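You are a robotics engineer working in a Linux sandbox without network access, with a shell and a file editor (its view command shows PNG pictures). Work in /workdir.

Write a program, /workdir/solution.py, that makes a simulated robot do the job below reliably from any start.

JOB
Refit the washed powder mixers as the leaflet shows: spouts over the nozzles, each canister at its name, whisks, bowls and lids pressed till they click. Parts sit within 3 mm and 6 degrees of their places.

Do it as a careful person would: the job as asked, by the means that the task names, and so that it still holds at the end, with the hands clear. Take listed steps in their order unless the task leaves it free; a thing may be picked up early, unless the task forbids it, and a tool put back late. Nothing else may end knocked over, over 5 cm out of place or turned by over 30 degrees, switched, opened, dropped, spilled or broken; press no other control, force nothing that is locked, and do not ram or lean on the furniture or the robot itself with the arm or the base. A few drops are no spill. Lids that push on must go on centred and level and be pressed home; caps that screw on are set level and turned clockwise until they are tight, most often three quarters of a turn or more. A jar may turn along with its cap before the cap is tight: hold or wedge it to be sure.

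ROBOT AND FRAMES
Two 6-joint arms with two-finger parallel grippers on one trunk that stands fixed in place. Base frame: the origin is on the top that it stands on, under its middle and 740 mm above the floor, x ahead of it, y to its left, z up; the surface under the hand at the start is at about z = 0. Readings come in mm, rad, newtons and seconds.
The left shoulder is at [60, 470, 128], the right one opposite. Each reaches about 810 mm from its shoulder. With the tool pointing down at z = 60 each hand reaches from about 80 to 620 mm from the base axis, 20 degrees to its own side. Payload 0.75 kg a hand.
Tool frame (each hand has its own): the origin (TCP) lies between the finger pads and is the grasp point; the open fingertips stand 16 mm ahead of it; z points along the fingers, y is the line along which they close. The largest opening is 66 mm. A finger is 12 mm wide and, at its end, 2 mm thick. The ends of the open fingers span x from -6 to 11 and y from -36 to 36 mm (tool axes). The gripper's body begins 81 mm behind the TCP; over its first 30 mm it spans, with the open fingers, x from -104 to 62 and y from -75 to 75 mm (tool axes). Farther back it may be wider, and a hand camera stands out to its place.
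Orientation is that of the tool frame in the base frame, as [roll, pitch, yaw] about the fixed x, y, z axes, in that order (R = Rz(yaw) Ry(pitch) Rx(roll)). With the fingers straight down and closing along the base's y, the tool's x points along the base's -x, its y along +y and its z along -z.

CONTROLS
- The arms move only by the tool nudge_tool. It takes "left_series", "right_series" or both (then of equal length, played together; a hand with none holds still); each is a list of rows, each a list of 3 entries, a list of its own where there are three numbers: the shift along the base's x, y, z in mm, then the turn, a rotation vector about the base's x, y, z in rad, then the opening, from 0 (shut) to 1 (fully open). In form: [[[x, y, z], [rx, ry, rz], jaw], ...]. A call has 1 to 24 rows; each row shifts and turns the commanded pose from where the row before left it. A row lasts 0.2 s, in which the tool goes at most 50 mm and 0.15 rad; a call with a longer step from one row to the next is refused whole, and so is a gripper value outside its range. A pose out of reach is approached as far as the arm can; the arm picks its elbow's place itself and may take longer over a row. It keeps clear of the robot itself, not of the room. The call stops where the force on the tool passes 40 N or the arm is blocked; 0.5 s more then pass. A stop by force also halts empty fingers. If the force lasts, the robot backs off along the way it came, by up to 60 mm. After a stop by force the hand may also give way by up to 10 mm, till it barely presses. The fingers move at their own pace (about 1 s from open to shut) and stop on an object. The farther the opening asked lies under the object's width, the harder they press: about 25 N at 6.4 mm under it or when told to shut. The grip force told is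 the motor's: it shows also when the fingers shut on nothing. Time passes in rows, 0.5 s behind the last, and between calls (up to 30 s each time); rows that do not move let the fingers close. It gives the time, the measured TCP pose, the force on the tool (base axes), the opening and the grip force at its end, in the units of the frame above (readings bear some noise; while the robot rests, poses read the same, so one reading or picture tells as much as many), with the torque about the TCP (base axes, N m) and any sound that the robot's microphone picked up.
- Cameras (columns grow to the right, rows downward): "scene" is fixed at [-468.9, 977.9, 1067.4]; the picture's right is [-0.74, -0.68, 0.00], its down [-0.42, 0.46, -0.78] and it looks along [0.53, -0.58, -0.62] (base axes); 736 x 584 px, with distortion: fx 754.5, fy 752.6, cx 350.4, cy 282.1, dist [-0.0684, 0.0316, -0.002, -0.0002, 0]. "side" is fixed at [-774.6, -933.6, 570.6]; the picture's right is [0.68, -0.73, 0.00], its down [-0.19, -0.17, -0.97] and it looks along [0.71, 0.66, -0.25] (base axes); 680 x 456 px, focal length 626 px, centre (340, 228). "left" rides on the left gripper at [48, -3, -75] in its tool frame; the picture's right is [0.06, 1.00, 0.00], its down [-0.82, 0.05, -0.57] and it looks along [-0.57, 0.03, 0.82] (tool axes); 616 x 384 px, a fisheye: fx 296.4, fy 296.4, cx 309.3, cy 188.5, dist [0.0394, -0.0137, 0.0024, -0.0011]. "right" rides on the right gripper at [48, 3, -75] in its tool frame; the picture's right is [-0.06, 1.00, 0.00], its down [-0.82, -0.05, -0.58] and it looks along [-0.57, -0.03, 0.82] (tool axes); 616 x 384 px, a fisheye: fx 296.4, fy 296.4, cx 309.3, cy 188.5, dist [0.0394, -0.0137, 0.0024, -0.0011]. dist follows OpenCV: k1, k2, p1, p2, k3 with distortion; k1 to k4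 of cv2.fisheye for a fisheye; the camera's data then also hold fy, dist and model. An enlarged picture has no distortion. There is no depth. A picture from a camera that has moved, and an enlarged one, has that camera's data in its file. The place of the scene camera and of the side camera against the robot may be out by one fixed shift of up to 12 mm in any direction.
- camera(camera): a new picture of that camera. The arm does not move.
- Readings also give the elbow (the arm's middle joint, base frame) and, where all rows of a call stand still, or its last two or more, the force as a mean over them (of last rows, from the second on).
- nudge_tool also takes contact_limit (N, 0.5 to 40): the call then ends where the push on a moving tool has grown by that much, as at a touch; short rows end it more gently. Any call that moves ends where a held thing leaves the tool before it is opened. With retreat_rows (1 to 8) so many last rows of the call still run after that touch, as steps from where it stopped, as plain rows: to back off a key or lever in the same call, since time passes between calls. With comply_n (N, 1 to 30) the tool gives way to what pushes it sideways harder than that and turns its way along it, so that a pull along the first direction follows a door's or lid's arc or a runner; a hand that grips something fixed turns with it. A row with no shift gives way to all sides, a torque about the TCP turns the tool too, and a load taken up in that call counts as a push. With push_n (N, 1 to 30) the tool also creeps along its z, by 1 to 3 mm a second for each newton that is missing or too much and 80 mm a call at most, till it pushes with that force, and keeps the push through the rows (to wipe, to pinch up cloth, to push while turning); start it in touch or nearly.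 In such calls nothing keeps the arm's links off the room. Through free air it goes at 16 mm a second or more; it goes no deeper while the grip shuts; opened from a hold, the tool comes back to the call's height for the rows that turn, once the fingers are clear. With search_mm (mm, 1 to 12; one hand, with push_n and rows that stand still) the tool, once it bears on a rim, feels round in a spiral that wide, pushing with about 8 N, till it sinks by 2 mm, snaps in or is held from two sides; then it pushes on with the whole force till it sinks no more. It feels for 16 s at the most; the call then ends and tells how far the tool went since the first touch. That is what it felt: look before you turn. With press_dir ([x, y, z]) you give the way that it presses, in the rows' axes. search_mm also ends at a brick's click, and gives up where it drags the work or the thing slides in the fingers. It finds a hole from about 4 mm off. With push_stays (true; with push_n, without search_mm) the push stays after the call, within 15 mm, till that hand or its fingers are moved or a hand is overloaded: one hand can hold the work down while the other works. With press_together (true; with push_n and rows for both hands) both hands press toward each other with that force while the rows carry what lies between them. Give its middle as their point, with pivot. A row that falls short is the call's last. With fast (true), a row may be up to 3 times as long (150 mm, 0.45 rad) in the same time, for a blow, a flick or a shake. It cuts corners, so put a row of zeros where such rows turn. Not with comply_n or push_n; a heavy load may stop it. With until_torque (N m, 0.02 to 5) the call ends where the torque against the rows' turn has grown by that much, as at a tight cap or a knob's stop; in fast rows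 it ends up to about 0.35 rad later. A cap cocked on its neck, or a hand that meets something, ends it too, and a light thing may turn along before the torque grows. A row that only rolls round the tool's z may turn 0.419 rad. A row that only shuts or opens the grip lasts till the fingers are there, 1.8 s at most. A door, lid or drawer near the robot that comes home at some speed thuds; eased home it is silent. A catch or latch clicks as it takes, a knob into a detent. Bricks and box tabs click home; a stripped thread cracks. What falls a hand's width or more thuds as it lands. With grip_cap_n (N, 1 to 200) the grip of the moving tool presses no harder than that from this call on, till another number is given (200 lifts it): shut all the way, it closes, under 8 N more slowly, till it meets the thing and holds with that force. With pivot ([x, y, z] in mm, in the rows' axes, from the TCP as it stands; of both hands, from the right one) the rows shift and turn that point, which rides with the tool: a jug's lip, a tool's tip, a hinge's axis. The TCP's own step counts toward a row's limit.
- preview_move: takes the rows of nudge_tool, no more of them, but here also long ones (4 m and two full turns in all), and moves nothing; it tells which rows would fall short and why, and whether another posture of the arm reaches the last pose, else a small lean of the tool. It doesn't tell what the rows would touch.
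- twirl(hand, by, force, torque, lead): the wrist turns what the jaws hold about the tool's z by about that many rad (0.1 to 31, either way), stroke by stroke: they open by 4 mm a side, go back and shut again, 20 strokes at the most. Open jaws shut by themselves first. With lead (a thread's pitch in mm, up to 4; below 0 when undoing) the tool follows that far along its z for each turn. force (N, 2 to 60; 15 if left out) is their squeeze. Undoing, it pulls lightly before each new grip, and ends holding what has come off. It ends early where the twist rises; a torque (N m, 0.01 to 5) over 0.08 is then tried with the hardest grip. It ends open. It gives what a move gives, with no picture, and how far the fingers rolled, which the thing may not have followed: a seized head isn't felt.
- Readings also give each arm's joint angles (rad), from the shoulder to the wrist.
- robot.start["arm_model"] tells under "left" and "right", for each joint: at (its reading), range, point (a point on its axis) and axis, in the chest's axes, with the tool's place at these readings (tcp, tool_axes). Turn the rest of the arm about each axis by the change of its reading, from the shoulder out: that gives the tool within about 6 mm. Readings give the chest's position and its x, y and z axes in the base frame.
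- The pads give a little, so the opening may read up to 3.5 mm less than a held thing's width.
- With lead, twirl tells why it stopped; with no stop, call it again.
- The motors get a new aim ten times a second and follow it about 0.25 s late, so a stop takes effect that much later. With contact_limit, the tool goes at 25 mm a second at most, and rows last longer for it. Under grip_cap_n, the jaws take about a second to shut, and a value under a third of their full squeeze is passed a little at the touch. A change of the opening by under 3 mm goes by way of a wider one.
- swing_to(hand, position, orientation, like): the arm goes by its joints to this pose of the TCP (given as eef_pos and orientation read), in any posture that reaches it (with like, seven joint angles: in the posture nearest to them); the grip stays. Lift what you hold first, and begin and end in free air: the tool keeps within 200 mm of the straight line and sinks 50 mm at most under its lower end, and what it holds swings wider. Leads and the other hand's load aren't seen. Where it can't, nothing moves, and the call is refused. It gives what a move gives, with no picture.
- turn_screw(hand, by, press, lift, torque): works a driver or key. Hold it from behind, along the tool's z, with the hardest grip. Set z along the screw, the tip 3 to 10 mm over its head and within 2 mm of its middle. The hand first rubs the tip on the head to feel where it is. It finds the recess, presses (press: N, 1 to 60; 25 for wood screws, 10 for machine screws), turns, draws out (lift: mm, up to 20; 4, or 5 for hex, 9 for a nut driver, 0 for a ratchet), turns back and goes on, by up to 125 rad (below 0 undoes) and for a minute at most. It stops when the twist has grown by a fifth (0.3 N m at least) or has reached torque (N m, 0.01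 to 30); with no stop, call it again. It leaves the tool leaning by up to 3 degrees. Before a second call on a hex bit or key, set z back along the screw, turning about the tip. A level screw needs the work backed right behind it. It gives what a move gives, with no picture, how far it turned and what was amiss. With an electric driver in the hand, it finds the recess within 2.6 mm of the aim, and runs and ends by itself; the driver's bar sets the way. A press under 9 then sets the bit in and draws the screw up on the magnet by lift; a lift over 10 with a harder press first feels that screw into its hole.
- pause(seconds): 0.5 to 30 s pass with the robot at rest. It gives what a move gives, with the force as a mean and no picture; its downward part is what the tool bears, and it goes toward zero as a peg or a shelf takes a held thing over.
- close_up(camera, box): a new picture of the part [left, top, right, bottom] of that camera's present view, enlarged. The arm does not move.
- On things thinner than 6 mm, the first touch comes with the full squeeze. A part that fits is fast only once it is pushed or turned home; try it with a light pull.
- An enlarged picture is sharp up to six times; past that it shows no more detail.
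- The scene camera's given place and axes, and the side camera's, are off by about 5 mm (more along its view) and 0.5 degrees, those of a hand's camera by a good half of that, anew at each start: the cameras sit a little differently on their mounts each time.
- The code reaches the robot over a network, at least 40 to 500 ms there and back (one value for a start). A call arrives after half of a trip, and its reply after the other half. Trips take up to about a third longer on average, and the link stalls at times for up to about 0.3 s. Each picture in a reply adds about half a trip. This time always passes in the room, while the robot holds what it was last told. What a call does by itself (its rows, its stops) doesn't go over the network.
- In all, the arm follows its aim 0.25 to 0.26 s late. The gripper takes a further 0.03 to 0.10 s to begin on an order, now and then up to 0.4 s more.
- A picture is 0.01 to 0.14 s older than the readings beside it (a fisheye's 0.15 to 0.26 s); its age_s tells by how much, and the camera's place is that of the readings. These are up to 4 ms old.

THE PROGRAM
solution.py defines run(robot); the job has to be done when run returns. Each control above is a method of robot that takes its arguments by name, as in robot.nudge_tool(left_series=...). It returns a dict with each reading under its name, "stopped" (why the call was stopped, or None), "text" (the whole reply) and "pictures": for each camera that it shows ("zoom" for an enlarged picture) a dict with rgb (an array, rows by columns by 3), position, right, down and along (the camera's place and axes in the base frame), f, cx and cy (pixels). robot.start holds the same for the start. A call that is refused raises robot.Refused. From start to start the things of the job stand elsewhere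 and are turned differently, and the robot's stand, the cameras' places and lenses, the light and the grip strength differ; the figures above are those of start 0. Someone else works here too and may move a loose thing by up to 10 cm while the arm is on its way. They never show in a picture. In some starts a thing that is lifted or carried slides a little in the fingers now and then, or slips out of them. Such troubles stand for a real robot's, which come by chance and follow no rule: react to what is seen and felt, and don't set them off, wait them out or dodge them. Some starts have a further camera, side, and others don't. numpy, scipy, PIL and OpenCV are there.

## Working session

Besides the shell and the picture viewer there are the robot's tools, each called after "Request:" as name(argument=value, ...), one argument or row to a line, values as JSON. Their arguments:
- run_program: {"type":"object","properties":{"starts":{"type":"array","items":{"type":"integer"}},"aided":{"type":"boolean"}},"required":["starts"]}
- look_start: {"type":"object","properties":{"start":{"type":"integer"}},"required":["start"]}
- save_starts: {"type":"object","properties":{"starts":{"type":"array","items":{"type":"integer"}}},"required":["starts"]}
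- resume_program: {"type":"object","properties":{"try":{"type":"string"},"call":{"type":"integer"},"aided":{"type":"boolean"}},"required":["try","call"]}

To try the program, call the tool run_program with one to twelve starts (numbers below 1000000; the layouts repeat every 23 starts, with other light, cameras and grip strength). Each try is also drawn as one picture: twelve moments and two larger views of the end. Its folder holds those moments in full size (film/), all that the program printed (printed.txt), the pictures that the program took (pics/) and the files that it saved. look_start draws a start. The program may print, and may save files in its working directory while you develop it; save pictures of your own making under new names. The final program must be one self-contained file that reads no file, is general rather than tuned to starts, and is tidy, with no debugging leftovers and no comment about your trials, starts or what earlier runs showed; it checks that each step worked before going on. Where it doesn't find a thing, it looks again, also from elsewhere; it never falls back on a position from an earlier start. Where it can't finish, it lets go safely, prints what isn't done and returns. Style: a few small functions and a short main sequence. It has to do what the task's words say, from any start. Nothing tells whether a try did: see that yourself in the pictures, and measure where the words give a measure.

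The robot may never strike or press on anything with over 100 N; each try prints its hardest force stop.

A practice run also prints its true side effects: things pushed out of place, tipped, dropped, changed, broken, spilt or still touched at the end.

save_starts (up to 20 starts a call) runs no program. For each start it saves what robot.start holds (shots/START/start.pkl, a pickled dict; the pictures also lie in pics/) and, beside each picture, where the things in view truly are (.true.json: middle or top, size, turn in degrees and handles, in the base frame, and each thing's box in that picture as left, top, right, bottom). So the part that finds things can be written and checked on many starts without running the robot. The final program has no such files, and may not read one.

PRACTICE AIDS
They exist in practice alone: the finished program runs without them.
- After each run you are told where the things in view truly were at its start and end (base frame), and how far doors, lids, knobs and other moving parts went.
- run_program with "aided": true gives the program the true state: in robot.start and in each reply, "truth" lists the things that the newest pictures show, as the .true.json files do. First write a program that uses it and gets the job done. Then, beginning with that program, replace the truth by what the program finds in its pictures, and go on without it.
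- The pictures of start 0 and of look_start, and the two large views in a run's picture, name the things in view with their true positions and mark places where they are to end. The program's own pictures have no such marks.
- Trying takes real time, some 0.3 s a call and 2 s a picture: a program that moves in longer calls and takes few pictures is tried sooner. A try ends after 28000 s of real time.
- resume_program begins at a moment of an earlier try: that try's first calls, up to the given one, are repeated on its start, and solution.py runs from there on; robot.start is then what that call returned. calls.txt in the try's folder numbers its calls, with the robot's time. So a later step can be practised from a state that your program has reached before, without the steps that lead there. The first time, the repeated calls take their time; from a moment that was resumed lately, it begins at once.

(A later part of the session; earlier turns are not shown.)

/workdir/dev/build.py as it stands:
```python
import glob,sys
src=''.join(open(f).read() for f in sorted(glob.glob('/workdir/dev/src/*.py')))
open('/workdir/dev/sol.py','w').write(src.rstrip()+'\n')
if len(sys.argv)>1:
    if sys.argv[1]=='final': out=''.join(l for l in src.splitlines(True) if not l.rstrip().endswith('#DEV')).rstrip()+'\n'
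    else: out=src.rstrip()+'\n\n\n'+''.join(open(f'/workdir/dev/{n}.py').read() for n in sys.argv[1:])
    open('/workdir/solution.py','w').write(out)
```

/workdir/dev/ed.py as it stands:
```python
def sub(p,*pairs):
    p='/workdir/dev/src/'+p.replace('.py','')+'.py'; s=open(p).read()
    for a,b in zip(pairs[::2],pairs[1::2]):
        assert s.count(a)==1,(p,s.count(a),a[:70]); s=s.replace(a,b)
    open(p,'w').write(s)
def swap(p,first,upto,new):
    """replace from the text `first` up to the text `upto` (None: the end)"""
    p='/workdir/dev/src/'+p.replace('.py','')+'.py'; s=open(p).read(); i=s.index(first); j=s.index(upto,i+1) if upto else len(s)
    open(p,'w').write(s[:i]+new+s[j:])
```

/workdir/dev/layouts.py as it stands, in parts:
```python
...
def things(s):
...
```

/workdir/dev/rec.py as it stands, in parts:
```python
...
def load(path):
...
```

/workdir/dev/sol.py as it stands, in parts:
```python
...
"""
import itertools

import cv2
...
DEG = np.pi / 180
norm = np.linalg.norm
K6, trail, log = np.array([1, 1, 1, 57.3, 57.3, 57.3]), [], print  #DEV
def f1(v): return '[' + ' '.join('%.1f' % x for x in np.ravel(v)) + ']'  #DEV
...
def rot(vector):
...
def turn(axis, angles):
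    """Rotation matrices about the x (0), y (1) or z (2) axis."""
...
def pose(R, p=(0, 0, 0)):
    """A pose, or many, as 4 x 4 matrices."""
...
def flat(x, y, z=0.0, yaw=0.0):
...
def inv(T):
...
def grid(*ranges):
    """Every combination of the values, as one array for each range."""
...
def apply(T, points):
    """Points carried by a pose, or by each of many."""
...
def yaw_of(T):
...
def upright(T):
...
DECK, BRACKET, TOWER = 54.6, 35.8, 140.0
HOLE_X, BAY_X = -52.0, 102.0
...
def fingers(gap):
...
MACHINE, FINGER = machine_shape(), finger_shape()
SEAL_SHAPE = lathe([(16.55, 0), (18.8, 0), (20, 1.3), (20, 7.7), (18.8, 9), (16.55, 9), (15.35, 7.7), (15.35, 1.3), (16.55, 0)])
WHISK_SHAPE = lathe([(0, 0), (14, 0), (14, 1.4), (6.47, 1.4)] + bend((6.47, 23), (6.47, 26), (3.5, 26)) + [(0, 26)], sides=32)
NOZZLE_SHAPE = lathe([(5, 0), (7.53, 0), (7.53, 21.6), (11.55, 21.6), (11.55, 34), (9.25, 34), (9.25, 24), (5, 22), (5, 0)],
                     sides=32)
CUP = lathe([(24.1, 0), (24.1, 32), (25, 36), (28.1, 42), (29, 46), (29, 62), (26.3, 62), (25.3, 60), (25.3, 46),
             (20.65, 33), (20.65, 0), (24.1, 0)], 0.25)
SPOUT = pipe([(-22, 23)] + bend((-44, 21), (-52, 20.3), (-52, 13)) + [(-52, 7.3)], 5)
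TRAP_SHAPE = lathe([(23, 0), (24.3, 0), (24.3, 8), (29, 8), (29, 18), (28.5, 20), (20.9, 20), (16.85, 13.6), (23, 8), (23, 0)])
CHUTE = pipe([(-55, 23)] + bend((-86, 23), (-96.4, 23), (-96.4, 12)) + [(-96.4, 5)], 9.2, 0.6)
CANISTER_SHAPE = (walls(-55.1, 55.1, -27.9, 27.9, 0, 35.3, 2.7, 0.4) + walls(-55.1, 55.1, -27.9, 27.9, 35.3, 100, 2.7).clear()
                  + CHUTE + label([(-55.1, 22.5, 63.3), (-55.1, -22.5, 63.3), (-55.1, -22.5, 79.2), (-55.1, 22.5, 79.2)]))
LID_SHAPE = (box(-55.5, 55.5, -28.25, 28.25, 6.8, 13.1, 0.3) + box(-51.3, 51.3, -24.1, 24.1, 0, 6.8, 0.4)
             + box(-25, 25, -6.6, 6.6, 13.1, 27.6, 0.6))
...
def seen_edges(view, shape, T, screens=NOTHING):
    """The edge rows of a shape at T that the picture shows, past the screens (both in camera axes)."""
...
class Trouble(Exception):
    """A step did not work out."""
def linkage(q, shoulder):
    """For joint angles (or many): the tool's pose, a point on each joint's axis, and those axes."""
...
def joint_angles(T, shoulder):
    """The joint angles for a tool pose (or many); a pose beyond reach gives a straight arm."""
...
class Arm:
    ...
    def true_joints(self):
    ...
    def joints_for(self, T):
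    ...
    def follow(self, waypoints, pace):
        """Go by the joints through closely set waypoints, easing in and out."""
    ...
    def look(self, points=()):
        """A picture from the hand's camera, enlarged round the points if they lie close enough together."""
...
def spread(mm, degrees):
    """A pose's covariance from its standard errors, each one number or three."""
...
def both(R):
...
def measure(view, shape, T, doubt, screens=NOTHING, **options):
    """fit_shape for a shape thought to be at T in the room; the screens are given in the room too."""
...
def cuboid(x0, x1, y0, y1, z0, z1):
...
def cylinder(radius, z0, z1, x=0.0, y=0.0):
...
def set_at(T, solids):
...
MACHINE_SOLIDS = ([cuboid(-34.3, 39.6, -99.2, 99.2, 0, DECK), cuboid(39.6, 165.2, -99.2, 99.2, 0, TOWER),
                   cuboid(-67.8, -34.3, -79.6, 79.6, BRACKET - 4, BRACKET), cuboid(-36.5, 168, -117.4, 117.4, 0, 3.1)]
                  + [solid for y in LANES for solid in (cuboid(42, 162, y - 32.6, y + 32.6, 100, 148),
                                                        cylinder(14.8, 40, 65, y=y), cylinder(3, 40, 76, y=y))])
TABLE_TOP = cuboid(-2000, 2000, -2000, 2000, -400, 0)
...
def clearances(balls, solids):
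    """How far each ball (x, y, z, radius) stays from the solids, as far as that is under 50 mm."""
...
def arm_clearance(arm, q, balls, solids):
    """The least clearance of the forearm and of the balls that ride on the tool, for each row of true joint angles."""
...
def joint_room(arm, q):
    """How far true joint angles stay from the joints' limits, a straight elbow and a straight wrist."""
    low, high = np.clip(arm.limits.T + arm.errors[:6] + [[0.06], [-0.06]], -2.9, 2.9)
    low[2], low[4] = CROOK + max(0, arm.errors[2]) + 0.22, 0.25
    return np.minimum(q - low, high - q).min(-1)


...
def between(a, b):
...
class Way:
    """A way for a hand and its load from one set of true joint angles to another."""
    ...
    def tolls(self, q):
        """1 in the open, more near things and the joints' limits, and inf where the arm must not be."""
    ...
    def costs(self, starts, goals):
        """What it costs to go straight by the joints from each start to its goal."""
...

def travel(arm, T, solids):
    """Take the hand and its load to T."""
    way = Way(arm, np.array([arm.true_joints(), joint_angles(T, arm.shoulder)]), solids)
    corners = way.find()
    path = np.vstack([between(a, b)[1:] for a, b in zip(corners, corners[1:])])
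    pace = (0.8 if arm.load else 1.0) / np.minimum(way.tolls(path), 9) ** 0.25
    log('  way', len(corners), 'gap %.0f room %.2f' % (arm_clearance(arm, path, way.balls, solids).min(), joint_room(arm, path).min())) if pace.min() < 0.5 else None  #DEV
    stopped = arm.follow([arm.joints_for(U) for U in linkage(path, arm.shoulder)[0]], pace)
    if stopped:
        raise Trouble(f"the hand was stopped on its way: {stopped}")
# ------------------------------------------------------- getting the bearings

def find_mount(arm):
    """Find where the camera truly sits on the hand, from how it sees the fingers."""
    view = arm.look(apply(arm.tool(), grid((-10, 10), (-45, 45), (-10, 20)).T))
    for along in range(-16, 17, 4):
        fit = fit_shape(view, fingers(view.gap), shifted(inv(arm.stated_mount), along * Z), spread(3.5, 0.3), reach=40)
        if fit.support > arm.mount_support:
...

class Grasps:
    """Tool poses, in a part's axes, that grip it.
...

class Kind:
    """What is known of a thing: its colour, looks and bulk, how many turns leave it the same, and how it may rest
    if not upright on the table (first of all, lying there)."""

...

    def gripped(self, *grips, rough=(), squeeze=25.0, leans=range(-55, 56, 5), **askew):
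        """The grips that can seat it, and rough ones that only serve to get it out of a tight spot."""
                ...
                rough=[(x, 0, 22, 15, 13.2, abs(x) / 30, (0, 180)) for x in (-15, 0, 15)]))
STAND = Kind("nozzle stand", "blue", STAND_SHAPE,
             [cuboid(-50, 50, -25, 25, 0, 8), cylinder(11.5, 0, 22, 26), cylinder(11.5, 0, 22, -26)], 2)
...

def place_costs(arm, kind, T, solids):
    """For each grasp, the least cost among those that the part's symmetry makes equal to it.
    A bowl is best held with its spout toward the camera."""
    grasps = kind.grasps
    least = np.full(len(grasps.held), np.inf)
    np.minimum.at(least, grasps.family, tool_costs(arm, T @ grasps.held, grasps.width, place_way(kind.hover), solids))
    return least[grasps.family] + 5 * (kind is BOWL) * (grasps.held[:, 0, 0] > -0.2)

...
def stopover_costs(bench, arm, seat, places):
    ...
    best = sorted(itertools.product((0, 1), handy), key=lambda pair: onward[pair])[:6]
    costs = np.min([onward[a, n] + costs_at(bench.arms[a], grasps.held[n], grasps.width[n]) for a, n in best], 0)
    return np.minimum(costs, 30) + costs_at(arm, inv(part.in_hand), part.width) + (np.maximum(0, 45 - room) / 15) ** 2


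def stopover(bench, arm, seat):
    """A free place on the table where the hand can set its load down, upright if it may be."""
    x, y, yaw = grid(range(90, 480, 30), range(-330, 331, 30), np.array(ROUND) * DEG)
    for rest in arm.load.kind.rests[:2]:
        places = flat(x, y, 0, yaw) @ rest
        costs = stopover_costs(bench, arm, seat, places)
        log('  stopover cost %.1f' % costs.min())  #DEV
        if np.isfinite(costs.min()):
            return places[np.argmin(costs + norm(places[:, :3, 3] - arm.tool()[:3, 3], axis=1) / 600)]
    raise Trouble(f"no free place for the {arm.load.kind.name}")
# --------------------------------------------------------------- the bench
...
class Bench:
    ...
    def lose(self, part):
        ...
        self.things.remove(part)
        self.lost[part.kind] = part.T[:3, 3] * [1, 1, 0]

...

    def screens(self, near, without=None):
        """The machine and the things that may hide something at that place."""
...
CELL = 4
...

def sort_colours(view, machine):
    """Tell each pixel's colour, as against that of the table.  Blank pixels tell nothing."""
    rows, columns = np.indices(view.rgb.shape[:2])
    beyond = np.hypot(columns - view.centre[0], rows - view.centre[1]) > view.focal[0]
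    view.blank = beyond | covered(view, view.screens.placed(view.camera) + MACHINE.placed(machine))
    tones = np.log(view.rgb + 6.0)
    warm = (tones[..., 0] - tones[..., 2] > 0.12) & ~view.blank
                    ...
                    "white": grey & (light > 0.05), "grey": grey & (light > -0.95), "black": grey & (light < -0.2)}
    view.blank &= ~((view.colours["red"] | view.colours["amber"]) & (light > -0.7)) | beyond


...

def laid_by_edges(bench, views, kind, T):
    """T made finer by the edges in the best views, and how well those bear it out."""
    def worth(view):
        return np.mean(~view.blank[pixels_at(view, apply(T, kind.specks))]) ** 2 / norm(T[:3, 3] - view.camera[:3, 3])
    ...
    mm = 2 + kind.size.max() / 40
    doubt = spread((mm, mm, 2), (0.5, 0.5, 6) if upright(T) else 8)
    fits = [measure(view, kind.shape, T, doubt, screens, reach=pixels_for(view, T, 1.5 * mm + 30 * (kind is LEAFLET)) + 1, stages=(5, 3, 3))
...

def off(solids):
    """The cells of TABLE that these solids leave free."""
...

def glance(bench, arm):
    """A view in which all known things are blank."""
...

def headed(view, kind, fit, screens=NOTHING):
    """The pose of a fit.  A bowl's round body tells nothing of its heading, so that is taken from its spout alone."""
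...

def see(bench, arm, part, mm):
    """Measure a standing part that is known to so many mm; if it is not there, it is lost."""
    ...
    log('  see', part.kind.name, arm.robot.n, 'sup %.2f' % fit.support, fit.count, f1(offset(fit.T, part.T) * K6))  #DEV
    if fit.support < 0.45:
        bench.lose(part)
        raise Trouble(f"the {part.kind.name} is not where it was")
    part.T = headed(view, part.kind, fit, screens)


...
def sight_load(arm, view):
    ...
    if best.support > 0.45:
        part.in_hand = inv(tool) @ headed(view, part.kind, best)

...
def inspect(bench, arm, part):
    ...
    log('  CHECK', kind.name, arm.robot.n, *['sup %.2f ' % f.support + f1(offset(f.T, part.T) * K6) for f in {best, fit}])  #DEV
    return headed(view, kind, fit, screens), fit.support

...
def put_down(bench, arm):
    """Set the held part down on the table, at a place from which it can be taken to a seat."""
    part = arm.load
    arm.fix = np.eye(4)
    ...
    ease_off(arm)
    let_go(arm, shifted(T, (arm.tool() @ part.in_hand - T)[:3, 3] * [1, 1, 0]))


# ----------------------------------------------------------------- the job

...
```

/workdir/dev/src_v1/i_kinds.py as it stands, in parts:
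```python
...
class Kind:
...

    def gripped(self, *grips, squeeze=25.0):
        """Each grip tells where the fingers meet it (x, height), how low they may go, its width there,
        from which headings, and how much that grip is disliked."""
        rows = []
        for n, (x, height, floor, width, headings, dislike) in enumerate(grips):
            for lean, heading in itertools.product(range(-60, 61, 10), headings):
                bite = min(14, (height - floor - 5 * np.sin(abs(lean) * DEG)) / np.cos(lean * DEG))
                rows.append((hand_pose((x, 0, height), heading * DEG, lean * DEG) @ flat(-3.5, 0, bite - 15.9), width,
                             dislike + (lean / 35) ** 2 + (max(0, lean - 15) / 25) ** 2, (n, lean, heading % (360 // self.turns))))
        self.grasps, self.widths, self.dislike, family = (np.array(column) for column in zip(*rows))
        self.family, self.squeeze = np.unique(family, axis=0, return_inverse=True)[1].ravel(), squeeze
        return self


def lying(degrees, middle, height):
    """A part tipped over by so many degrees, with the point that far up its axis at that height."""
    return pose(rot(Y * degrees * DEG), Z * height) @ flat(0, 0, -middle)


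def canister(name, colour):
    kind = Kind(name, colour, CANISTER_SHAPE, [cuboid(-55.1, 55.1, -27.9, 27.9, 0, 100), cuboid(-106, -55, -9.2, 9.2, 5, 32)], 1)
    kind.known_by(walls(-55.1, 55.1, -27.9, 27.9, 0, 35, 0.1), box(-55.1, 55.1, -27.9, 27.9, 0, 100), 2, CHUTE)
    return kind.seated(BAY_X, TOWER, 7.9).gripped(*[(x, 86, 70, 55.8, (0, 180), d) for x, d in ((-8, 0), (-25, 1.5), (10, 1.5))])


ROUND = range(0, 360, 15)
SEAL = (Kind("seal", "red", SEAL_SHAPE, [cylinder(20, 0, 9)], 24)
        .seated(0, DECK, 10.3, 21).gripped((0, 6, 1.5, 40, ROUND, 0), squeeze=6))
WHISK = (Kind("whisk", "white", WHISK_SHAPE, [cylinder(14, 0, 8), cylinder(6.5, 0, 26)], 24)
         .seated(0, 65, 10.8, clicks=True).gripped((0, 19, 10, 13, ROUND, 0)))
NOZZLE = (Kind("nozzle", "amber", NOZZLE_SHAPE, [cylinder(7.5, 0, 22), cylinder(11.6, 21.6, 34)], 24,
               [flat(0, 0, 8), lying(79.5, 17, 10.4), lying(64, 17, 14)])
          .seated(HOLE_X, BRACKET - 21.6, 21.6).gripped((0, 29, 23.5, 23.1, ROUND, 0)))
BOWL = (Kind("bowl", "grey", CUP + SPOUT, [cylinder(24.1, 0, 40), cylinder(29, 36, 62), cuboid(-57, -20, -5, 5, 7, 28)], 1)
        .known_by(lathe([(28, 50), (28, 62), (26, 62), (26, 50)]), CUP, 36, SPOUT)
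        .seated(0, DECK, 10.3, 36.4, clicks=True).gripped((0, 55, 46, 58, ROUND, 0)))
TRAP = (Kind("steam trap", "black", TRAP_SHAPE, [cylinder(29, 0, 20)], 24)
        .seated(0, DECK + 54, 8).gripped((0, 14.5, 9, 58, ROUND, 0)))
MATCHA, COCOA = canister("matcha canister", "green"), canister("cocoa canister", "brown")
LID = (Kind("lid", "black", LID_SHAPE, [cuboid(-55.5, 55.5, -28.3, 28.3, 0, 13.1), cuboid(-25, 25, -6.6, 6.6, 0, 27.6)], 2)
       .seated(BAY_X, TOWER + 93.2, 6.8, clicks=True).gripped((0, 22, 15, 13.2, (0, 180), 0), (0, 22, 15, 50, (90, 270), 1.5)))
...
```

```bash
cd /workdir; export OMP_NUM_THREADS=1 OPENBLAS_NUM_THREADS=1; rm -rf dev/src_v2; cp -r dev/src dev/src_v2; cat > /tmp/e2.py <<'E'
from ed import *
sub('a_geom','import itertools\n','import functools\nimport itertools\n')
swap('i_kinds','class Grasps:','class Kind:','''ROUND, FINELY = np.arange(0, 360, 15), np.arange(0, 360, 7.5)


def either(first, last, step=10):
    """Angles from first to last, and their negatives."""
    return np.unique(np.outer(range(first, last + 1, step), (1, -1)))


def grip(height, floor, width, headings=ROUND, leans=either(0, 60), x=0, side=0, tips=0, twists=0, bite=14, dislike=0):
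    """The ways to take a part at one height, where it has that width, with the fingertips no lower than the floor
    and at most a bite past that spot.  The fingers may come askew by a tip or a twist, which the part follows as they
    shut.  Leans of over 60 degrees are for a part that has fallen over."""
    return grid(height, floor, width, headings, leans, x, side, tips, twists, bite, dislike)


class Grasps:
    """Tool poses, in a part's axes, that grip it; they are reached along the fingers, or steeply from above."""

    def __init__(self, grips, turns, steeps):
        rows = np.hstack(grips)
        height, floor, self.width, heading, lean, x, side, tip, twist, bite, dislike = np.tile(rows, len(steeps))
        self.steep = np.repeat(steeps, rows.shape[1])
        slant = np.where(np.abs(lean) > 60, np.abs(lean) / 10 - 3, (lean / 35) ** 2 + (np.maximum(0, lean - 15) / 25) ** 2)
        self.dislike = dislike + slant + (twist / 20) ** 2
        self.family = np.unique(np.c_[x, lean, heading % (360 // turns)], axis=0, return_inverse=True)[1].ravel()
        lean, tip = lean * DEG, tip * DEG
        depth = height - floor - 5 * np.abs(np.sin(lean)) - self.width / 2 * np.abs(np.sin(tip))
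        bite = np.minimum(depth / np.maximum(np.cos(lean), 0.01), bite)
        spot = flat(x, 0, height, heading * DEG) @ flat(0, side)
        hand = pose(turn(1, np.pi - lean)) @ flat(-3.5, 0, bite - 15.9)
        self.held, self.open = spot @ hand, spot @ pose(turn(2, twist * DEG) @ turn(0, tip)) @ hand


''')
swap('i_kinds','    def gripped(','STAND = Kind(','''    def gripped(self, *grips, squeeze=25.0):
        """The grips that can seat it."""
        self.grasps, self.squeeze = Grasps(grips, self.turns, (0,)), squeeze
        return self

    def rescued(self, *grips, pitches):
        """The grips that only serve to get it out of a tight spot or to stand it up, and how far from upright
        it may then be let go (degrees, the best first)."""
        self.rough, self.pitches = Grasps(grips, self.turns, (0, 1)), pitches
        return self


def lying(degrees, middle, height):
    """A part tipped over by so many degrees, with the point that far up its axis at that height."""
    return pose(rot(Y * degrees * DEG), Z * height) @ flat(0, 0, -middle)


def tipped(shape, degrees, heading=0.0):
    """A shape on the table's origin, tipped over so that its side at that heading comes up."""
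    R = turn(1, -degrees * DEG) @ turn(2, -heading)
    points = shape.edges[:, :3] @ R.T
    return pose(R, -points.min(0) - np.ptp(points, axis=0) * [0.5, 0.5, 0])


def canister(name, colour):
    return (Kind(name, colour, CANISTER_SHAPE, [cuboid(-55.1, 55.1, -27.9, 27.9, 0, 100), cuboid(-106, -55, -9.2, 9.2, 5, 32)], 1)
            .known_by(walls(-55.1, 55.1, -27.9, 27.9, 0, 35, 0.1), box(-55.1, 55.1, -27.9, 27.9, 0, 100), 2, CHUTE)
            .seated(BAY_X, TOWER, 7.9)
            .gripped(grip(86, 70, 55.8, (0, 180), x=-8), grip(86, 70, 55.8, (0, 180), x=(-25, 10), dislike=1.5))
            .rescued(grip(86, 70, 55.8, (0, 180), SLANTS, x=(-8, -25, 10)),
                     grip(92, 82, 2.7, (90, 270), either(35, 60, 5), side=(53.7, -53.7), dislike=3),
                     grip(14, 0, 55.8, (0, 180), either(110, 170), x=(-8, 20)), pitches=(0, 12, 90, 180)))


SLANTS = either(0, 55, 5)
SEAL = (Kind("seal", "red", SEAL_SHAPE, [cylinder(20, 0, 9)], 24).seated(0, DECK, 10.3, 21)
        .gripped(grip(6, 1.5, 40), squeeze=6)
        .rescued(grip(6, 1.5, 4.7, FINELY, SLANTS, side=(17.7, -17.7), tips=either(0, 10)), pitches=(0, 30, 60)))
WHISK = (Kind("whisk", "white", WHISK_SHAPE, [cylinder(14, 0, 8), cylinder(6.5, 0, 26)], 24).seated(0, 66.3, 9.5, clicks=True)
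         .gripped(grip(19, 10, 13))
         .rescued(grip(20, 11, 13, FINELY, SLANTS, tips=either(0, 20)), grip(18, 0, 13, ROUND, either(60, 110), bite=5),
                  pitches=(0, 20, 40, 110)))
NOZZLE = (Kind("nozzle", "amber", NOZZLE_SHAPE, [cylinder(7.5, 0, 22), cylinder(11.6, 21.6, 34)], 24,
               [lying(79.5, 17, 10.4), flat(0, 0, 8), lying(64, 17, 14)])
          .seated(HOLE_X, BRACKET - 21.6, 21.6).gripped(grip(29, 23.5, 23.1))
          .rescued(grip(28, 21.5, 23.1, FINELY, either(0, 110), bite=6.5), grip(8, 0, 15, ROUND, either(120, 170), bite=6.5),
                   pitches=(0, 80, 110, 180)))
BOWL = (Kind("bowl", "grey", CUP + SPOUT, [cylinder(24.1, 0, 40), cylinder(29, 36, 62), cuboid(-57, -20, -5, 5, 7, 28)], 1)
        .known_by(lathe([(28, 50), (28, 62), (26, 62), (26, 50)]), CUP, 36, SPOUT).seated(0, DECK, 10.3, 36.4, clicks=True)
        .gripped(grip(55, 46, 58))
        .rescued(grip(55, 47, 3.7, ROUND, SLANTS, side=(27.1, -27.1)), grip(54, 0, 58, ROUND, either(40, 110), bite=9),
                 grip(9, 0, 48.2, np.r_[-45:46:15, 135:226:15], either(120, 170), bite=9), pitches=(0, 15, 84, 110, 180)))
TRAP = (Kind("steam trap", "black", TRAP_SHAPE, [cylinder(29, 0, 20)], 24).seated(0, DECK + 54, 8).gripped(grip(14.5, 9, 58))
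        .rescued(grip(13.5, 5, 12.2, FINELY, SLANTS, side=(22.9, -22.9), tips=either(0, 30)),
                 grip(12, 0, 58, ROUND, either(70, 170), bite=5), pitches=(0, 25, 50, 70, 180)))
MATCHA, COCOA = canister("matcha canister", "green"), canister("cocoa canister", "brown")
LID = (Kind("lid", "black", LID_SHAPE, [cuboid(-55.5, 55.5, -28.3, 28.3, 0, 13.1), cuboid(-25, 25, -6.6, 6.6, 0, 27.6)], 2)
       .seated(BAY_X, TOWER + 93.2, 6.8, clicks=True)
       .gripped(grip(22, 15, 13.2, (0, 180)), grip(22, 15, 50, (90, 270), dislike=1.5))
       .rescued(grip(22, 15, 13.2, (0, 180), SLANTS, (0, -15, 15), tips=either(0, 10), twists=either(0, 30)),
                grip(10, -20, 56.5, (0, 180), either(70, 170), tips=either(0, 30), twists=either(0, 30), bite=4),
                pitches=(0, 25, 50, 65, 180)))
''')
# planner
sub('j_plan','''def place_costs(arm, kind, T, solids):
    """For each grasp, the least cost among those that the part's symmetry makes equal to it.
    A bowl is best held with its spout toward the camera."""
''','''@functools.lru_cache()
def blindness(arm):
    """For each grasp of a bowl, a cost for how little of the spout the hand's camera then sees."""
    jaws = fingers(58).placed(inv(arm.mount))
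    counts = [len(seen_edges(arm.lens, SPOUT, T, jaws + CUP.placed(T))) for T in inv(BOWL.grasps.held @ arm.mount)]
    return (np.maximum(0, 30 - np.array(counts)) / 9) ** 2


def place_costs(arm, kind, T, solids):
    """For each grasp, the least cost among those that the part's symmetry makes equal to it."""
''','5 * (kind is BOWL) * (grasps.held[:, 0, 0] > -0.2)','(blindness(arm) if kind is BOWL else 0)',
'''    costs = np.min([onward[a, n] + costs_at(bench.arms[a], grasps.held[n], grasps.width[n]) for a, n in best], 0)
    return np.minimum(costs, 30) + costs_at(arm, inv(part.in_hand), part.width) + (np.maximum(0, 45 - room) / 15) ** 2
''','''    costs = functools.reduce(np.minimum, [onward[a, n] + costs_at(bench.arms[a], grasps.held[n], grasps.width[n]) for a, n in best], 30)
    own = costs_at(arm, inv(part.in_hand), part.width)
    return np.where(own < 8, costs + own + (np.maximum(0, 45 - room) / 15) ** 2, np.inf)
''','''upright if it may be."""
''','''as nearly upright as may be."""
    part, back = arm.load, -inv(arm.load.in_hand)[:3, 2]
''','''    for rest in arm.load.kind.rests[:2]:
        places = flat(x, y, 0, yaw) @ rest
''','''    for pitch in part.kind.pitches:
        places = flat(x, y, 0, yaw) @ tipped(part.kind.shape, pitch, np.arctan2(back[1], back[0]))
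''',"log('  stopover cost %.1f' % costs.min())","log('  stopover pitch %d cost %.1f' % (pitch, costs.min()))",'{arm.load.kind.name}','{part.kind.name}')
sub('i_kinds','''how it may rest
    if not upright on the table (first of all, lying there).''','''how it may be
    found at the start if not upright on the table.''')
sub('g_room','CROOK + max(0, arm.errors[2]) + 0.22','CROOK + max(0, arm.errors[2]) + 0.33')
swap('g_room','def travel(',None,'''def travel(arm, T, solids):
    """Take the hand and its load to T; where the arm falls short, go on by a new way."""
    for _ in range(3):
        way = Way(arm, np.array([arm.true_joints(), joint_angles(T, arm.shoulder)]), solids)
        corners = way.find()
        path = np.vstack([between(a, b)[1:] for a, b in zip(corners, corners[1:])])
        pace = (0.8 if arm.load else 1.0) / np.minimum(way.tolls(path), 9) ** 0.25
        log('  way', len(corners), 'gap %.0f room %.2f' % (arm_clearance(arm, path, way.balls, solids).min(), joint_room(arm, path).min())) if pace.min() < 0.5 else None  #DEV
        stopped = arm.follow([arm.joints_for(U) for U in linkage(path, arm.shoulder)[0]], pace)
        if not stopped:
            return
        if "short by" not in stopped:
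            break
    raise Trouble(f"the hand was stopped on its way: {stopped}")


''')
# spout
swap('m_work','def headed(','def see(','''def headed(view, kind, T, screens=NOTHING):
    """T, and whether the picture allows it.  A bowl's round body tells nothing of its heading,
    so that is taken from the spout alone, where enough of it is in sight."""
    if kind is not BOWL:
        return T, True
    screens, B = screens + CUP.edgeless().placed(T), both(T[:3, :3])
    fits = [measure(view, SPOUT, T @ flat(0, 0, 0, yaw * DEG), B @ spread(0.2, (0.3, 0.3, 3)) @ B.T, screens, stages=(6, 4, 3))
            for yaw in sorted(either(0, 24, 4), key=abs)]
    spout = max(fits, key=lambda fit: fit.support * (fit.count > 18))
    log('  spout own %d sup %.2f %d turn %.1f' % (fits[0].count, spout.support, spout.count, yaw_of(inv(T) @ spout.T) / DEG))  #DEV
    if fits[0].count > 18 and spout.support > 0.6:
        return T @ flat(0, 0, 0, yaw_of(inv(T) @ spout.T)), True
    return T, fits[0].count < 24


''')
sub('m_work','''    if fit.support < 0.45:
        bench.lose(part)
        raise Trouble(f"the {part.kind.name} is not where it was")
    part.T = headed(view, part.kind, fit, screens)
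''','''    T, likely = headed(view, part.kind, fit.T, screens)
    if fit.support < 0.45 or not likely:
        bench.lose(part)
        raise Trouble(f"the {part.kind.name} is not where it was")
    part.T = T
''','headed(view, part.kind, best)','headed(view, part.kind, best.T)[0]','headed(view, kind, fit, screens), fit.support','headed(view, kind, fit.T, screens)[0], fit.support',
'''at a place from which it can be taken to a seat."""''','''at a place from which it can be taken to a seat.
    A part that is let go aslant falls as it may, and has to be looked for."""''',
'''[:3, 3] * [1, 1, 0]))
''','''[:3, 3] * [1, 1, 0]))
    if not upright(T):
        bench.lose(part)
''')
# finder
sub('k_bench','''    def screens(self''','''    def ground(self, places):
        """The places, set down on the table or on the machine."""
        places = places * [1.0, 1, 0]
        for T, half, is_round in set_at(self.gauge.machine, MACHINE_SOLIDS[:2]):
            places[clearances(np.insert(places + Z, 3, 0, axis=-1), [(T, half, is_round)]) < 0, 2] = 2 * half[2]
        return places

    def screens(self''','self.lost[part.kind] = part.T[:3, 3] * [1, 1, 0]','self.lost[part.kind] = self.ground(part.T[None, :3, 3])[0]')
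sub('l_find','''def sort_colours(view, machine):
    """Tell each pixel's colour, as against that of the table.  Blank pixels tell nothing."""
''','''def sort_colours(view, machine, vivid=("red", "amber")):
    """Tell each pixel's colour, as against that of the table.  Blank pixels tell nothing:
    they show the hand, or the machine, on which only vivid colours can be made out."""
''','''    view.blank = beyond | covered(view, view.screens.placed(view.camera) + MACHINE.placed(machine))
''','''    beyond |= covered(view, view.screens.placed(view.camera))
    view.blank = beyond | covered(view, MACHINE.placed(machine))
''','''    view.blank &= ~((view.colours["red"] | view.colours["amber"]) & (light > -0.7)) | beyond
''','''    for colour in vivid:
        view.blank &= ~(view.colours[colour] & (light > (-0.3 if colour == "grey" else -0.7))) | beyond
''','''def off(solids):''','''def blots(bench, views, kind, count=2):
    """The likeliest places, on the table or the machine, where the views show the kind's colour and nothing explains it."""
    ground, size = bench.ground(TABLE), kind.size.min()
    share = np.max([agreement(views, kind.colour, ground + Z * size * level) ** 3 for level in (0.15, 0.5)], 0)
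    heat = cv2.GaussianBlur(np.float32(share * bench.area), (0, 0), size / 3 / CELL)
    rows, columns = np.nonzero((heat == cv2.dilate(heat, np.ones((15, 15)))) & (heat > max(0.03, 0.3 * heat.max())))
    best = np.argsort(-heat[rows, columns])[:count]
    log('  blots', kind.name, *['%s %.2f' % (f1(ground[rows[i], columns[i]]), heat[rows[i], columns[i]]) for i in best])  #DEV
    return ground[rows[best], columns[best]]


def any_way(bench, views, kind, place):
    """The pose of a part that lies near a place in whatever way, and how well the edges in close views bear it out."""
    size = kind.size.max()
    view = max(views, key=lambda view: np.mean(~view.blank[pixels_at(view, place + size / 3 * grid(*[(-1, 0, 1)] * 3).T)]))
    screens, reach = bench.screens(flat(*place)), pixels_for(view, flat(*place), 6 + size / 3)
    ways = [flat(*place, yaw * DEG) @ tipped(kind.body, pitch, heading * DEG) for heading in range(0, 360 // kind.body_turns, 90)
            for pitch in range(0, 91 if kind is SEAL else 181, 18) for yaw in range(0, 360, 18)]
    fits = [measure(view, kind.shape, T, spread((size / 3, size / 3, 6), 8), screens, reach=reach, stages=(10, 6)) for T in ways]
    found = []
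    for fit in sorted(fits, key=lambda fit: fit.support)[-16:]:
        T = laid_by_edges(bench, views, kind, fit.T, 6)[0]
        found.append(laid_by_edges(bench, views, kind, T, 3))
    trail.extend(found)  #DEV
    return max(found, key=lambda pair: pair[1])


def off(solids):''','''def laid_by_edges(bench, views, kind, T):
    """T made finer by the edges in the best views, and how well those bear it out."""
''','''def laid_by_edges(bench, views, kind, T, afloat=0):
    """T made finer by the edges in the best views, and how well those bear it out.
    The part is taken to rest as at T, unless it is afloat by so many mm."""
''','doubt = spread((mm, mm, 2), (0.5, 0.5, 6) if upright(T) else 8)','doubt = spread((mm, mm, max(2, afloat)), (0.5, 0.5, 6) if upright(T) and not afloat else 8)')
swap('l_survey','def glance(',None,'''def glance(bench, arm, kind, points=()):
    """A view in which to seek a part of that kind; all known things are blank in it."""
    view = arm.look(points)
    sort_colours(view, bench.gauge.machine, [kind.colour] * (kind.colour != "black"))
    for thing in bench.standing():
        explain(view, thing)
    return view


def look_round(bench, kind, place, distance, points=()):
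    """Views of a place from several sides."""
    arm = min(bench.arms, key=lambda arm: norm(arm.shoulder - place))
    solids = bench.solids() + [cylinder(distance - 120, 0, place[2] + 110, *place[:2])]
    bench.clear_for(arm)
    for heading in (0, 2, 4):
        travel(arm, viewpoint(arm, place, (0.45 * np.cos(heading), 0.45 * np.sin(heading), -1), distance, solids), solids)
        yield glance(bench, arm, kind, points)


def examine(bench, kind, place):
    """The part of that kind that lies near a place, or None."""
    corners = place + (20 + 0.7 * kind.size.max()) * grid((-1, 1), (-1, 1), (0, 0.6)).T
    views = list(look_round(bench, kind, place, 270, corners))
    T, support = any_way(bench, views, kind, place)
    T = with_spout(bench, views, kind, T) if kind.spout else T
    gap = clearances(np.insert(apply(T, kind.shape.edges[:, :3]), 3, 0, axis=1), bench.solids() + [TABLE_TOP]).min()
    log('  EXAMINED', kind.name, views[-1].arm.robot.n, 'sup %.2f gap %.1f' % (support, gap), f1(T[:3, 3]), 'pitch %.0f' % (np.arccos(T[2, 2]) / DEG), [(round(np.arccos(U[2, 2]) / DEG), round(float(s), 2)) for U, s in trail[-16:]][::-2]); trail.clear()  #DEV
    return Thing(kind, T) if support > 0.45 and abs(gap) < 7 else None


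def look_for(bench, kind):
    """Find a part that is missing: first round where it was last, then all over the table."""
    searches = [(glance(bench, arm, kind) for arm in bench.arms for _ in tour(bench, arm))]
    if kind in bench.lost:
        searches.insert(0, look_round(bench, kind, bench.lost.pop(kind), 340))
    for views in searches:
        for place in blots(bench, list(views), kind):
            part = examine(bench, kind, place)
            if part:
                return bench.things.append(part)
    raise Trouble(f"a {kind.name} cannot be found")


''')
E
PYTHONPATH=$PYTHONPATH:dev python3 /tmp/e2.py && python3 dev/build.py && cat dev/surv.py dev/t7.py | head -50; (python3 -u dev/t9.py 0,2,4,6,8,10,12,14,16,18,20,22 > /tmp/p0.txt 2>&1 & python3 -u dev/t9.py 1,3,5,7,9,11,13,15,17,19,21 > /tmp/p1.txt 2>&1; wait); cat /tmp/p0.txt /tmp/p1.txt | cut -c1-260
```

```text
"""replay the logged surveys -> dev/surv_N.pkl (bench, views)"""
from tools import *; from rec import *
import sol,glob,os
def get(s,run='019',fresh=False):
    p=f'/workdir/dev/cache/{run}_{s}.pkl'
    if os.path.exists(p) and not fresh:
        b,V=pickle.load(open(p,'rb')); b.lost={}
        for v in V: sort_colours(v,b.gauge.machine)
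        return b,V
    R=Replay(glob.glob(f'/workdir/runs/{run}_start{s}')[0],strict=True); b=Bench(R); old=sol.log; sol.log=lambda *a:None
    views=survey(b); sol.log=old
    for a in b.arms: a.robot=None; a.reading={k:v for k,v in a.reading.items() if k!='pictures'}
    os.makedirs('/workdir/dev/cache',exist_ok=True); pickle.dump((b,views),open(p,'wb')); return b,views
ST=[1,2,3,4,7,8,10,11,13,16,19,22]
if __name__=='__main__':
    for s in ST: b,v=get(s,fresh=True); print(s,f1(b.gauge.machine[:3,3]),end='; ')
    b,v=get(3); sheet([x.rgb for x in v[3:7]+v[10:14]],'pics/a.png',cols=2,w=616)
from surv import *; from truth import from_truth; from layouts import things
import time,sol
V_=len(sys.argv)>2; f0=sol.find
def check(b,V,s):
    t0=time.process_time(); TR=[(*from_truth(t),t) for t in things(s%23)]; out=[]
    def fnd(b,V,k):
        trail.clear(); th=f0(b,V,k)
        def err(T):
            c=[(norm(apply(T,(0,0,17))-t['centre']) if k is NOZZLE else norm((T-U)[:2,3]),U,t) for kk,U,t in TR if kk is k]
            if not c: return 0,0
            d,U,t=min(c,key=lambda x:x[0]); a=wrap((yaw_of(T)-yaw_of(U)-(np.pi/2 if k is STAND else 0))*k.turns)/k.turns/DEG if k.turns<3 else np.arccos(min(1,T[2,2]))/DEG-t['tilt']
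            return d,a
        if V_: print(k.name,*['(%.0f,%.0f,%.0f t%.0f e%.0f/%.0f sh%.2f su%.2f)'%(*T[:3,3],np.arccos(min(1,T[2,2]))/DEG,*err(T),sh,su) for n,T,sh,su in trail])
        if th is None: out.append(k.name[:4]+':NONE'); return
        d,a=err(th.T); out.append('%s%.0f'%(k.name[:2],th.score*100)+('(%.0f/%.0f)!!'%(d,a) if d>5 or abs(a)>4 else '')); return th
    sol.find=fnd; take_stock(b,V); sol.find=f0
    print(s,'%.0fs'%(time.process_time()-t0),' '.join(out),'wall %.0f'%(b.wall[0][0,3]-b.wall[1][0]),f1(b.things[0].T[:2,3]))
if __name__=='__main__':
    for s in (map(int,sys.argv[1].split(',')) if len(sys.argv)>1 else ST): check(*get(s),s)
0 4s |se l0 l0 |wh l0 l0 |no l0 r0 |bo r0 0.8 >(150,-43) l1 r1 |st l0 r0 |ma r0 0.4 >(120,-145) l0 |co l2 |li l1 r0 3.1 >(90,-150) l3
2 2s |se l0 r0 |wh l0 r0 |no l2 r0 |bo r2 r1 |st l0 l1 |ma r0 0.3 >(120,25) l0 |co l3 |li l1 r2
4 4s |se l0 l1 |wh l0 l0 |no l0 r0 |bo r0 0.9 >(120,46) l1 r1 |st l0 l0 |ma r0 1.3 >(107,52) l0 |co l3 1.1 >(133,172) r1 |li l1 r4
6 6s |se l0 l1 |wh l0 r0 |no l0 r0 |bo r0 0.8 >(153,-43) l1 r1 |st l0 l5(R0 s1) 0.1 >(390,270) l0 |ma r0 0.5 >(133,-142) l0 |co l2 |li l1 r4
8 6s |se l0 l14(R10 s1) 0.2 >(120,120) r0 |wh l0 l0 |no l0 r0 |bo r0 0.8 >(152,-39) l1 r1 |st l0 r0 |ma r0 1.0 >(132,-138) l1 |co l0 1.1 >(172,133) r1 |li l2 r9(R32 s0) 1.5 >(330,-330) r1
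10 2s |se l0 r0 |wh l0 r0 |no r0 r0 |bo r2 r1 |st l3 l1 |ma r1 |co l0 0.2 >(163,82) r0 |li l3 r0
12 6s |se l0 l1 |wh l0 l0 |no l0 r0 |bo r2 r1 |st l3 r0 |ma r0 0.5 >(120,-145) l0 |co l0 1.9 >(173,204) r2 |li l2 r0 3.0 >(300,-330) r3
14 4s |se l0 l0 |wh l0 l7 |no l0 r0 |bo r0 0.8 >(115,-68) l1 r1 |st l0 l0 |ma r0 0.4 >(120,-5) l0 |co l2 |li l0 r2
16 9s |se l0 r0 |wh l0 l0 |no l1 r11(R0 s0) inf 1.4 >(73,-270) r1 |bo r0 0.8 >(153,-43) l1 r2 |st l0 l4(R10 s1) 0.1 >(360,330) l0 |ma r0 0.5 >(163,-52) l0 |co l2 |li l2 r3
18 4s |se l0 l1 |wh l0 r0 |no l0 r0 |bo r2 r1 |st l0 r0 |ma r0 1.0 >(137,-142) l1 |co l0 1.0 >(137,142) r1 |li l2 r3
20 3s |se l0 r0 |wh l0 l0 |no l0 r0 |bo r2 r1 |st l0 l0 |ma r0 0.2 >(120,-5) l0 |co l2 |li l0 r3
22 6s |se l0 l0 |wh l0 l0 |no l0 r13 |bo r2 r1 |st l0 l0 |ma r0 1.9 >(103,-202) l2 |co l0 1.2 >(133,172) r1 |li l1 r5(R10 s1) 1.5 >(300,-330) r1
1 5s |se l0 l1 |wh l0 l6(R20 s0) 0.1 >(210,90) r0 |no r6 r0 |bo r1 r1 |st l0 r1 |ma r3 |co l0 0.5 >(198,108) r0 |li l4 r7
3 10s |se l0 r0 |wh l0 r0 |no l2 r0 |bo r0 0.8 >(152,-40) l1 r1 |st l0 r9(R30 s0) 0.0 >(390,-330) r0 |ma r0 1.0 >(132,-138) l1 |co l0 1.1 >(172,133) r1 |li l2 r2
5 5s |se l0 l1 |wh l0 r0 |no r0 r0 |bo r2 r1 |st l0 r3 |ma r0 1.1 >(142,-133) l1 |co l0 1.0 >(137,142) r1 |li l2 r2
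7 5s |se l0 r0 |wh l0 r4 |no l0 r0 |bo r2 r1 |st l0 l0 |ma r0 1.3 >(103,68) l0 |co l0 1.6 >(163,202) r2 |li l1 r0 3.1 >(300,-330) r3
9 3s |se l0 r0 |wh l0 r0 |no r0 r0 |bo r2 r1 |st l0 r6 |ma r0 1.2 >(137,-22) l1 |co l0 1.1 >(172,133) r1 |li l2 r2
11 5s |se l0 r0 |wh l0 r0 |no r0 r0 |bo r0 0.8 >(161,-61) l1 r1 |st l0 l1 |ma r0 1.2 >(142,-133) l2 |co l0 1.1 >(172,133) r1 |li l2 r4
13 6s |se l0 r0 |wh l7(R20 s0) 0.1 >(360,270) l0 l0 |no l0 r0 |bo r0 0.9 >(108,-67) l1 r1 |st l0 l0 |ma r0 0.4 >(120,-5) l0 |co l3 |li l1 r3
15 3s |se l0 r0 |wh l0 l1 |no r0 r0 |bo r2 r1 |st l0 r0 |ma r2 |co l0 0.2 >(120,5) r0 |li l3 r0
17 3s |se l1 r0 |wh l0 l1 |no r0 r0 |bo r1 r1 |st l0 r0 |ma r1 |co l0 0.3 >(120,5) r0 |li l2 r0
19 7s |se l0 l1 |wh l0 r0 |no r0 r0 |bo r2 r1 |st l0 r6(R20 s1) 0.0 >(390,-300) r0 |ma r0 1.0 >(137,-142) l1 |co l0 1.1 >(172,133) r1 |li l1 r2
21 5s |se l0 r1 |wh l4(R10 s1) 0.1 >(300,330) l0 r0 |no l0 r0 |bo l4 r1 |st l0 l1 |ma r0 0.1 >(113,-84) l0 |co l2 |li l1 r0 3.0 >(300,-330) r3
```

```bash
cd /workdir; export OMP_NUM_THREADS=1 OPENBLAS_NUM_THREADS=1; for s in 68 47 72 54 55 58 59 60 62 65 67; do echo -n "$((s%23)): "; grep "^TAKE" runs/025_start$s/log.txt | awk '{for(i=1;i<=NF;i++) if($i=="cost") {c=$(i+1); a=$(i-3)}; if (c>=1.5 || $2=="lid") printf "%s %s%.0f%s ", substr($2,1,2), substr(a,1,1), c, $NF=="True"?"":">"}'; echo; done
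```

```text
22: co l2 li l0 li r5> li r2 li r2 li r2 li r2 
1: wh l7> no r6 ma r3 li l4 li r4> li r1 
3: no l2> wh r3 st r10> li l2 li r2 
8: se l9> li l2 li r9> li r2 
9: st r5 li l2 li r2 
12: st l3 co l4 li l1 li r3 
13: wh l2 wh l12> bo l2 bo l3 
14: wh l7> co l2 li l1 li r2 li r2 
16: no r6> st l5> co l3 li l2 li r3 
19: st r7 
21: wh l4> st r2 co l2 li l0 li r2 li r2 li r2 li r2 
```

```bash
cd /workdir; export OMP_NUM_THREADS=1 OPENBLAS_NUM_THREADS=1; sed -i 's/errors\[2\]) + 0.33/errors[2]) + 0.22/' dev/src/g_room.py; python3 dev/build.py; python3 -u dev/t9.py 22,14,1,0,7,12,21 | cut -c1-200; sed -i 's/errors\[2\]) + 0.22/errors[2]) + 0.33/' dev/src/g_room.py;  python3 dev/build.py
```

```text
22 5s |se l0 l0 |wh l0 l0 |no r0 r13 |bo r2 r1 |st l0 l0 |ma r0 2.1 >(108,-168) l1 |co l0 0.8 >(133,142) r1 |li l1 l4 1.2 >(150,180) r1
14 3s |se l0 l0 |wh l0 l7 |no l0 r0 |bo r0 0.8 >(115,-68) l1 r1 |st l0 l0 |ma r0 0.4 >(72,-108) l0 |co l2 |li l0 r2
1 4s |se l0 l1 |wh l0 l6(R20 s0) 0.1 >(150,120) r0 |no r6 r0 |bo r1 r1 |st l0 r1 |ma r2 |co l0 0.4 >(150,5) r0 |li l4 r6
0 5s |se l0 l0 |wh l0 l0 |no l0 r0 |bo r0 0.8 >(147,-73) l1 r1 |st l0 r0 |ma r0 0.3 >(120,-115) l0 |co l2 |li l1 r0 3.0 >(300,-330) r3
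7 2s |se l0 r0 |wh l0 r4 |no l0 r0 |bo r2 r1 |st l0 l0 |ma r0 0.5 >(108,72) l0 |co l3 |li l0 r3
12 5s |se l0 l1 |wh l0 l0 |no l0 r0 |bo r2 r1 |st l3 r0 |ma r0 0.4 >(150,-145) l0 |co l0 1.6 >(173,204) r2 |li l2 r0 3.0 >(300,-330) r3
21 4s |se l0 r1 |wh l3(R10 s1) 0.1 >(300,330) l0 r0 |no l0 r0 |bo l4 r1 |st l0 l1 |ma r0 0.1 >(113,-84) l0 |co l2 |li l1 r3
```

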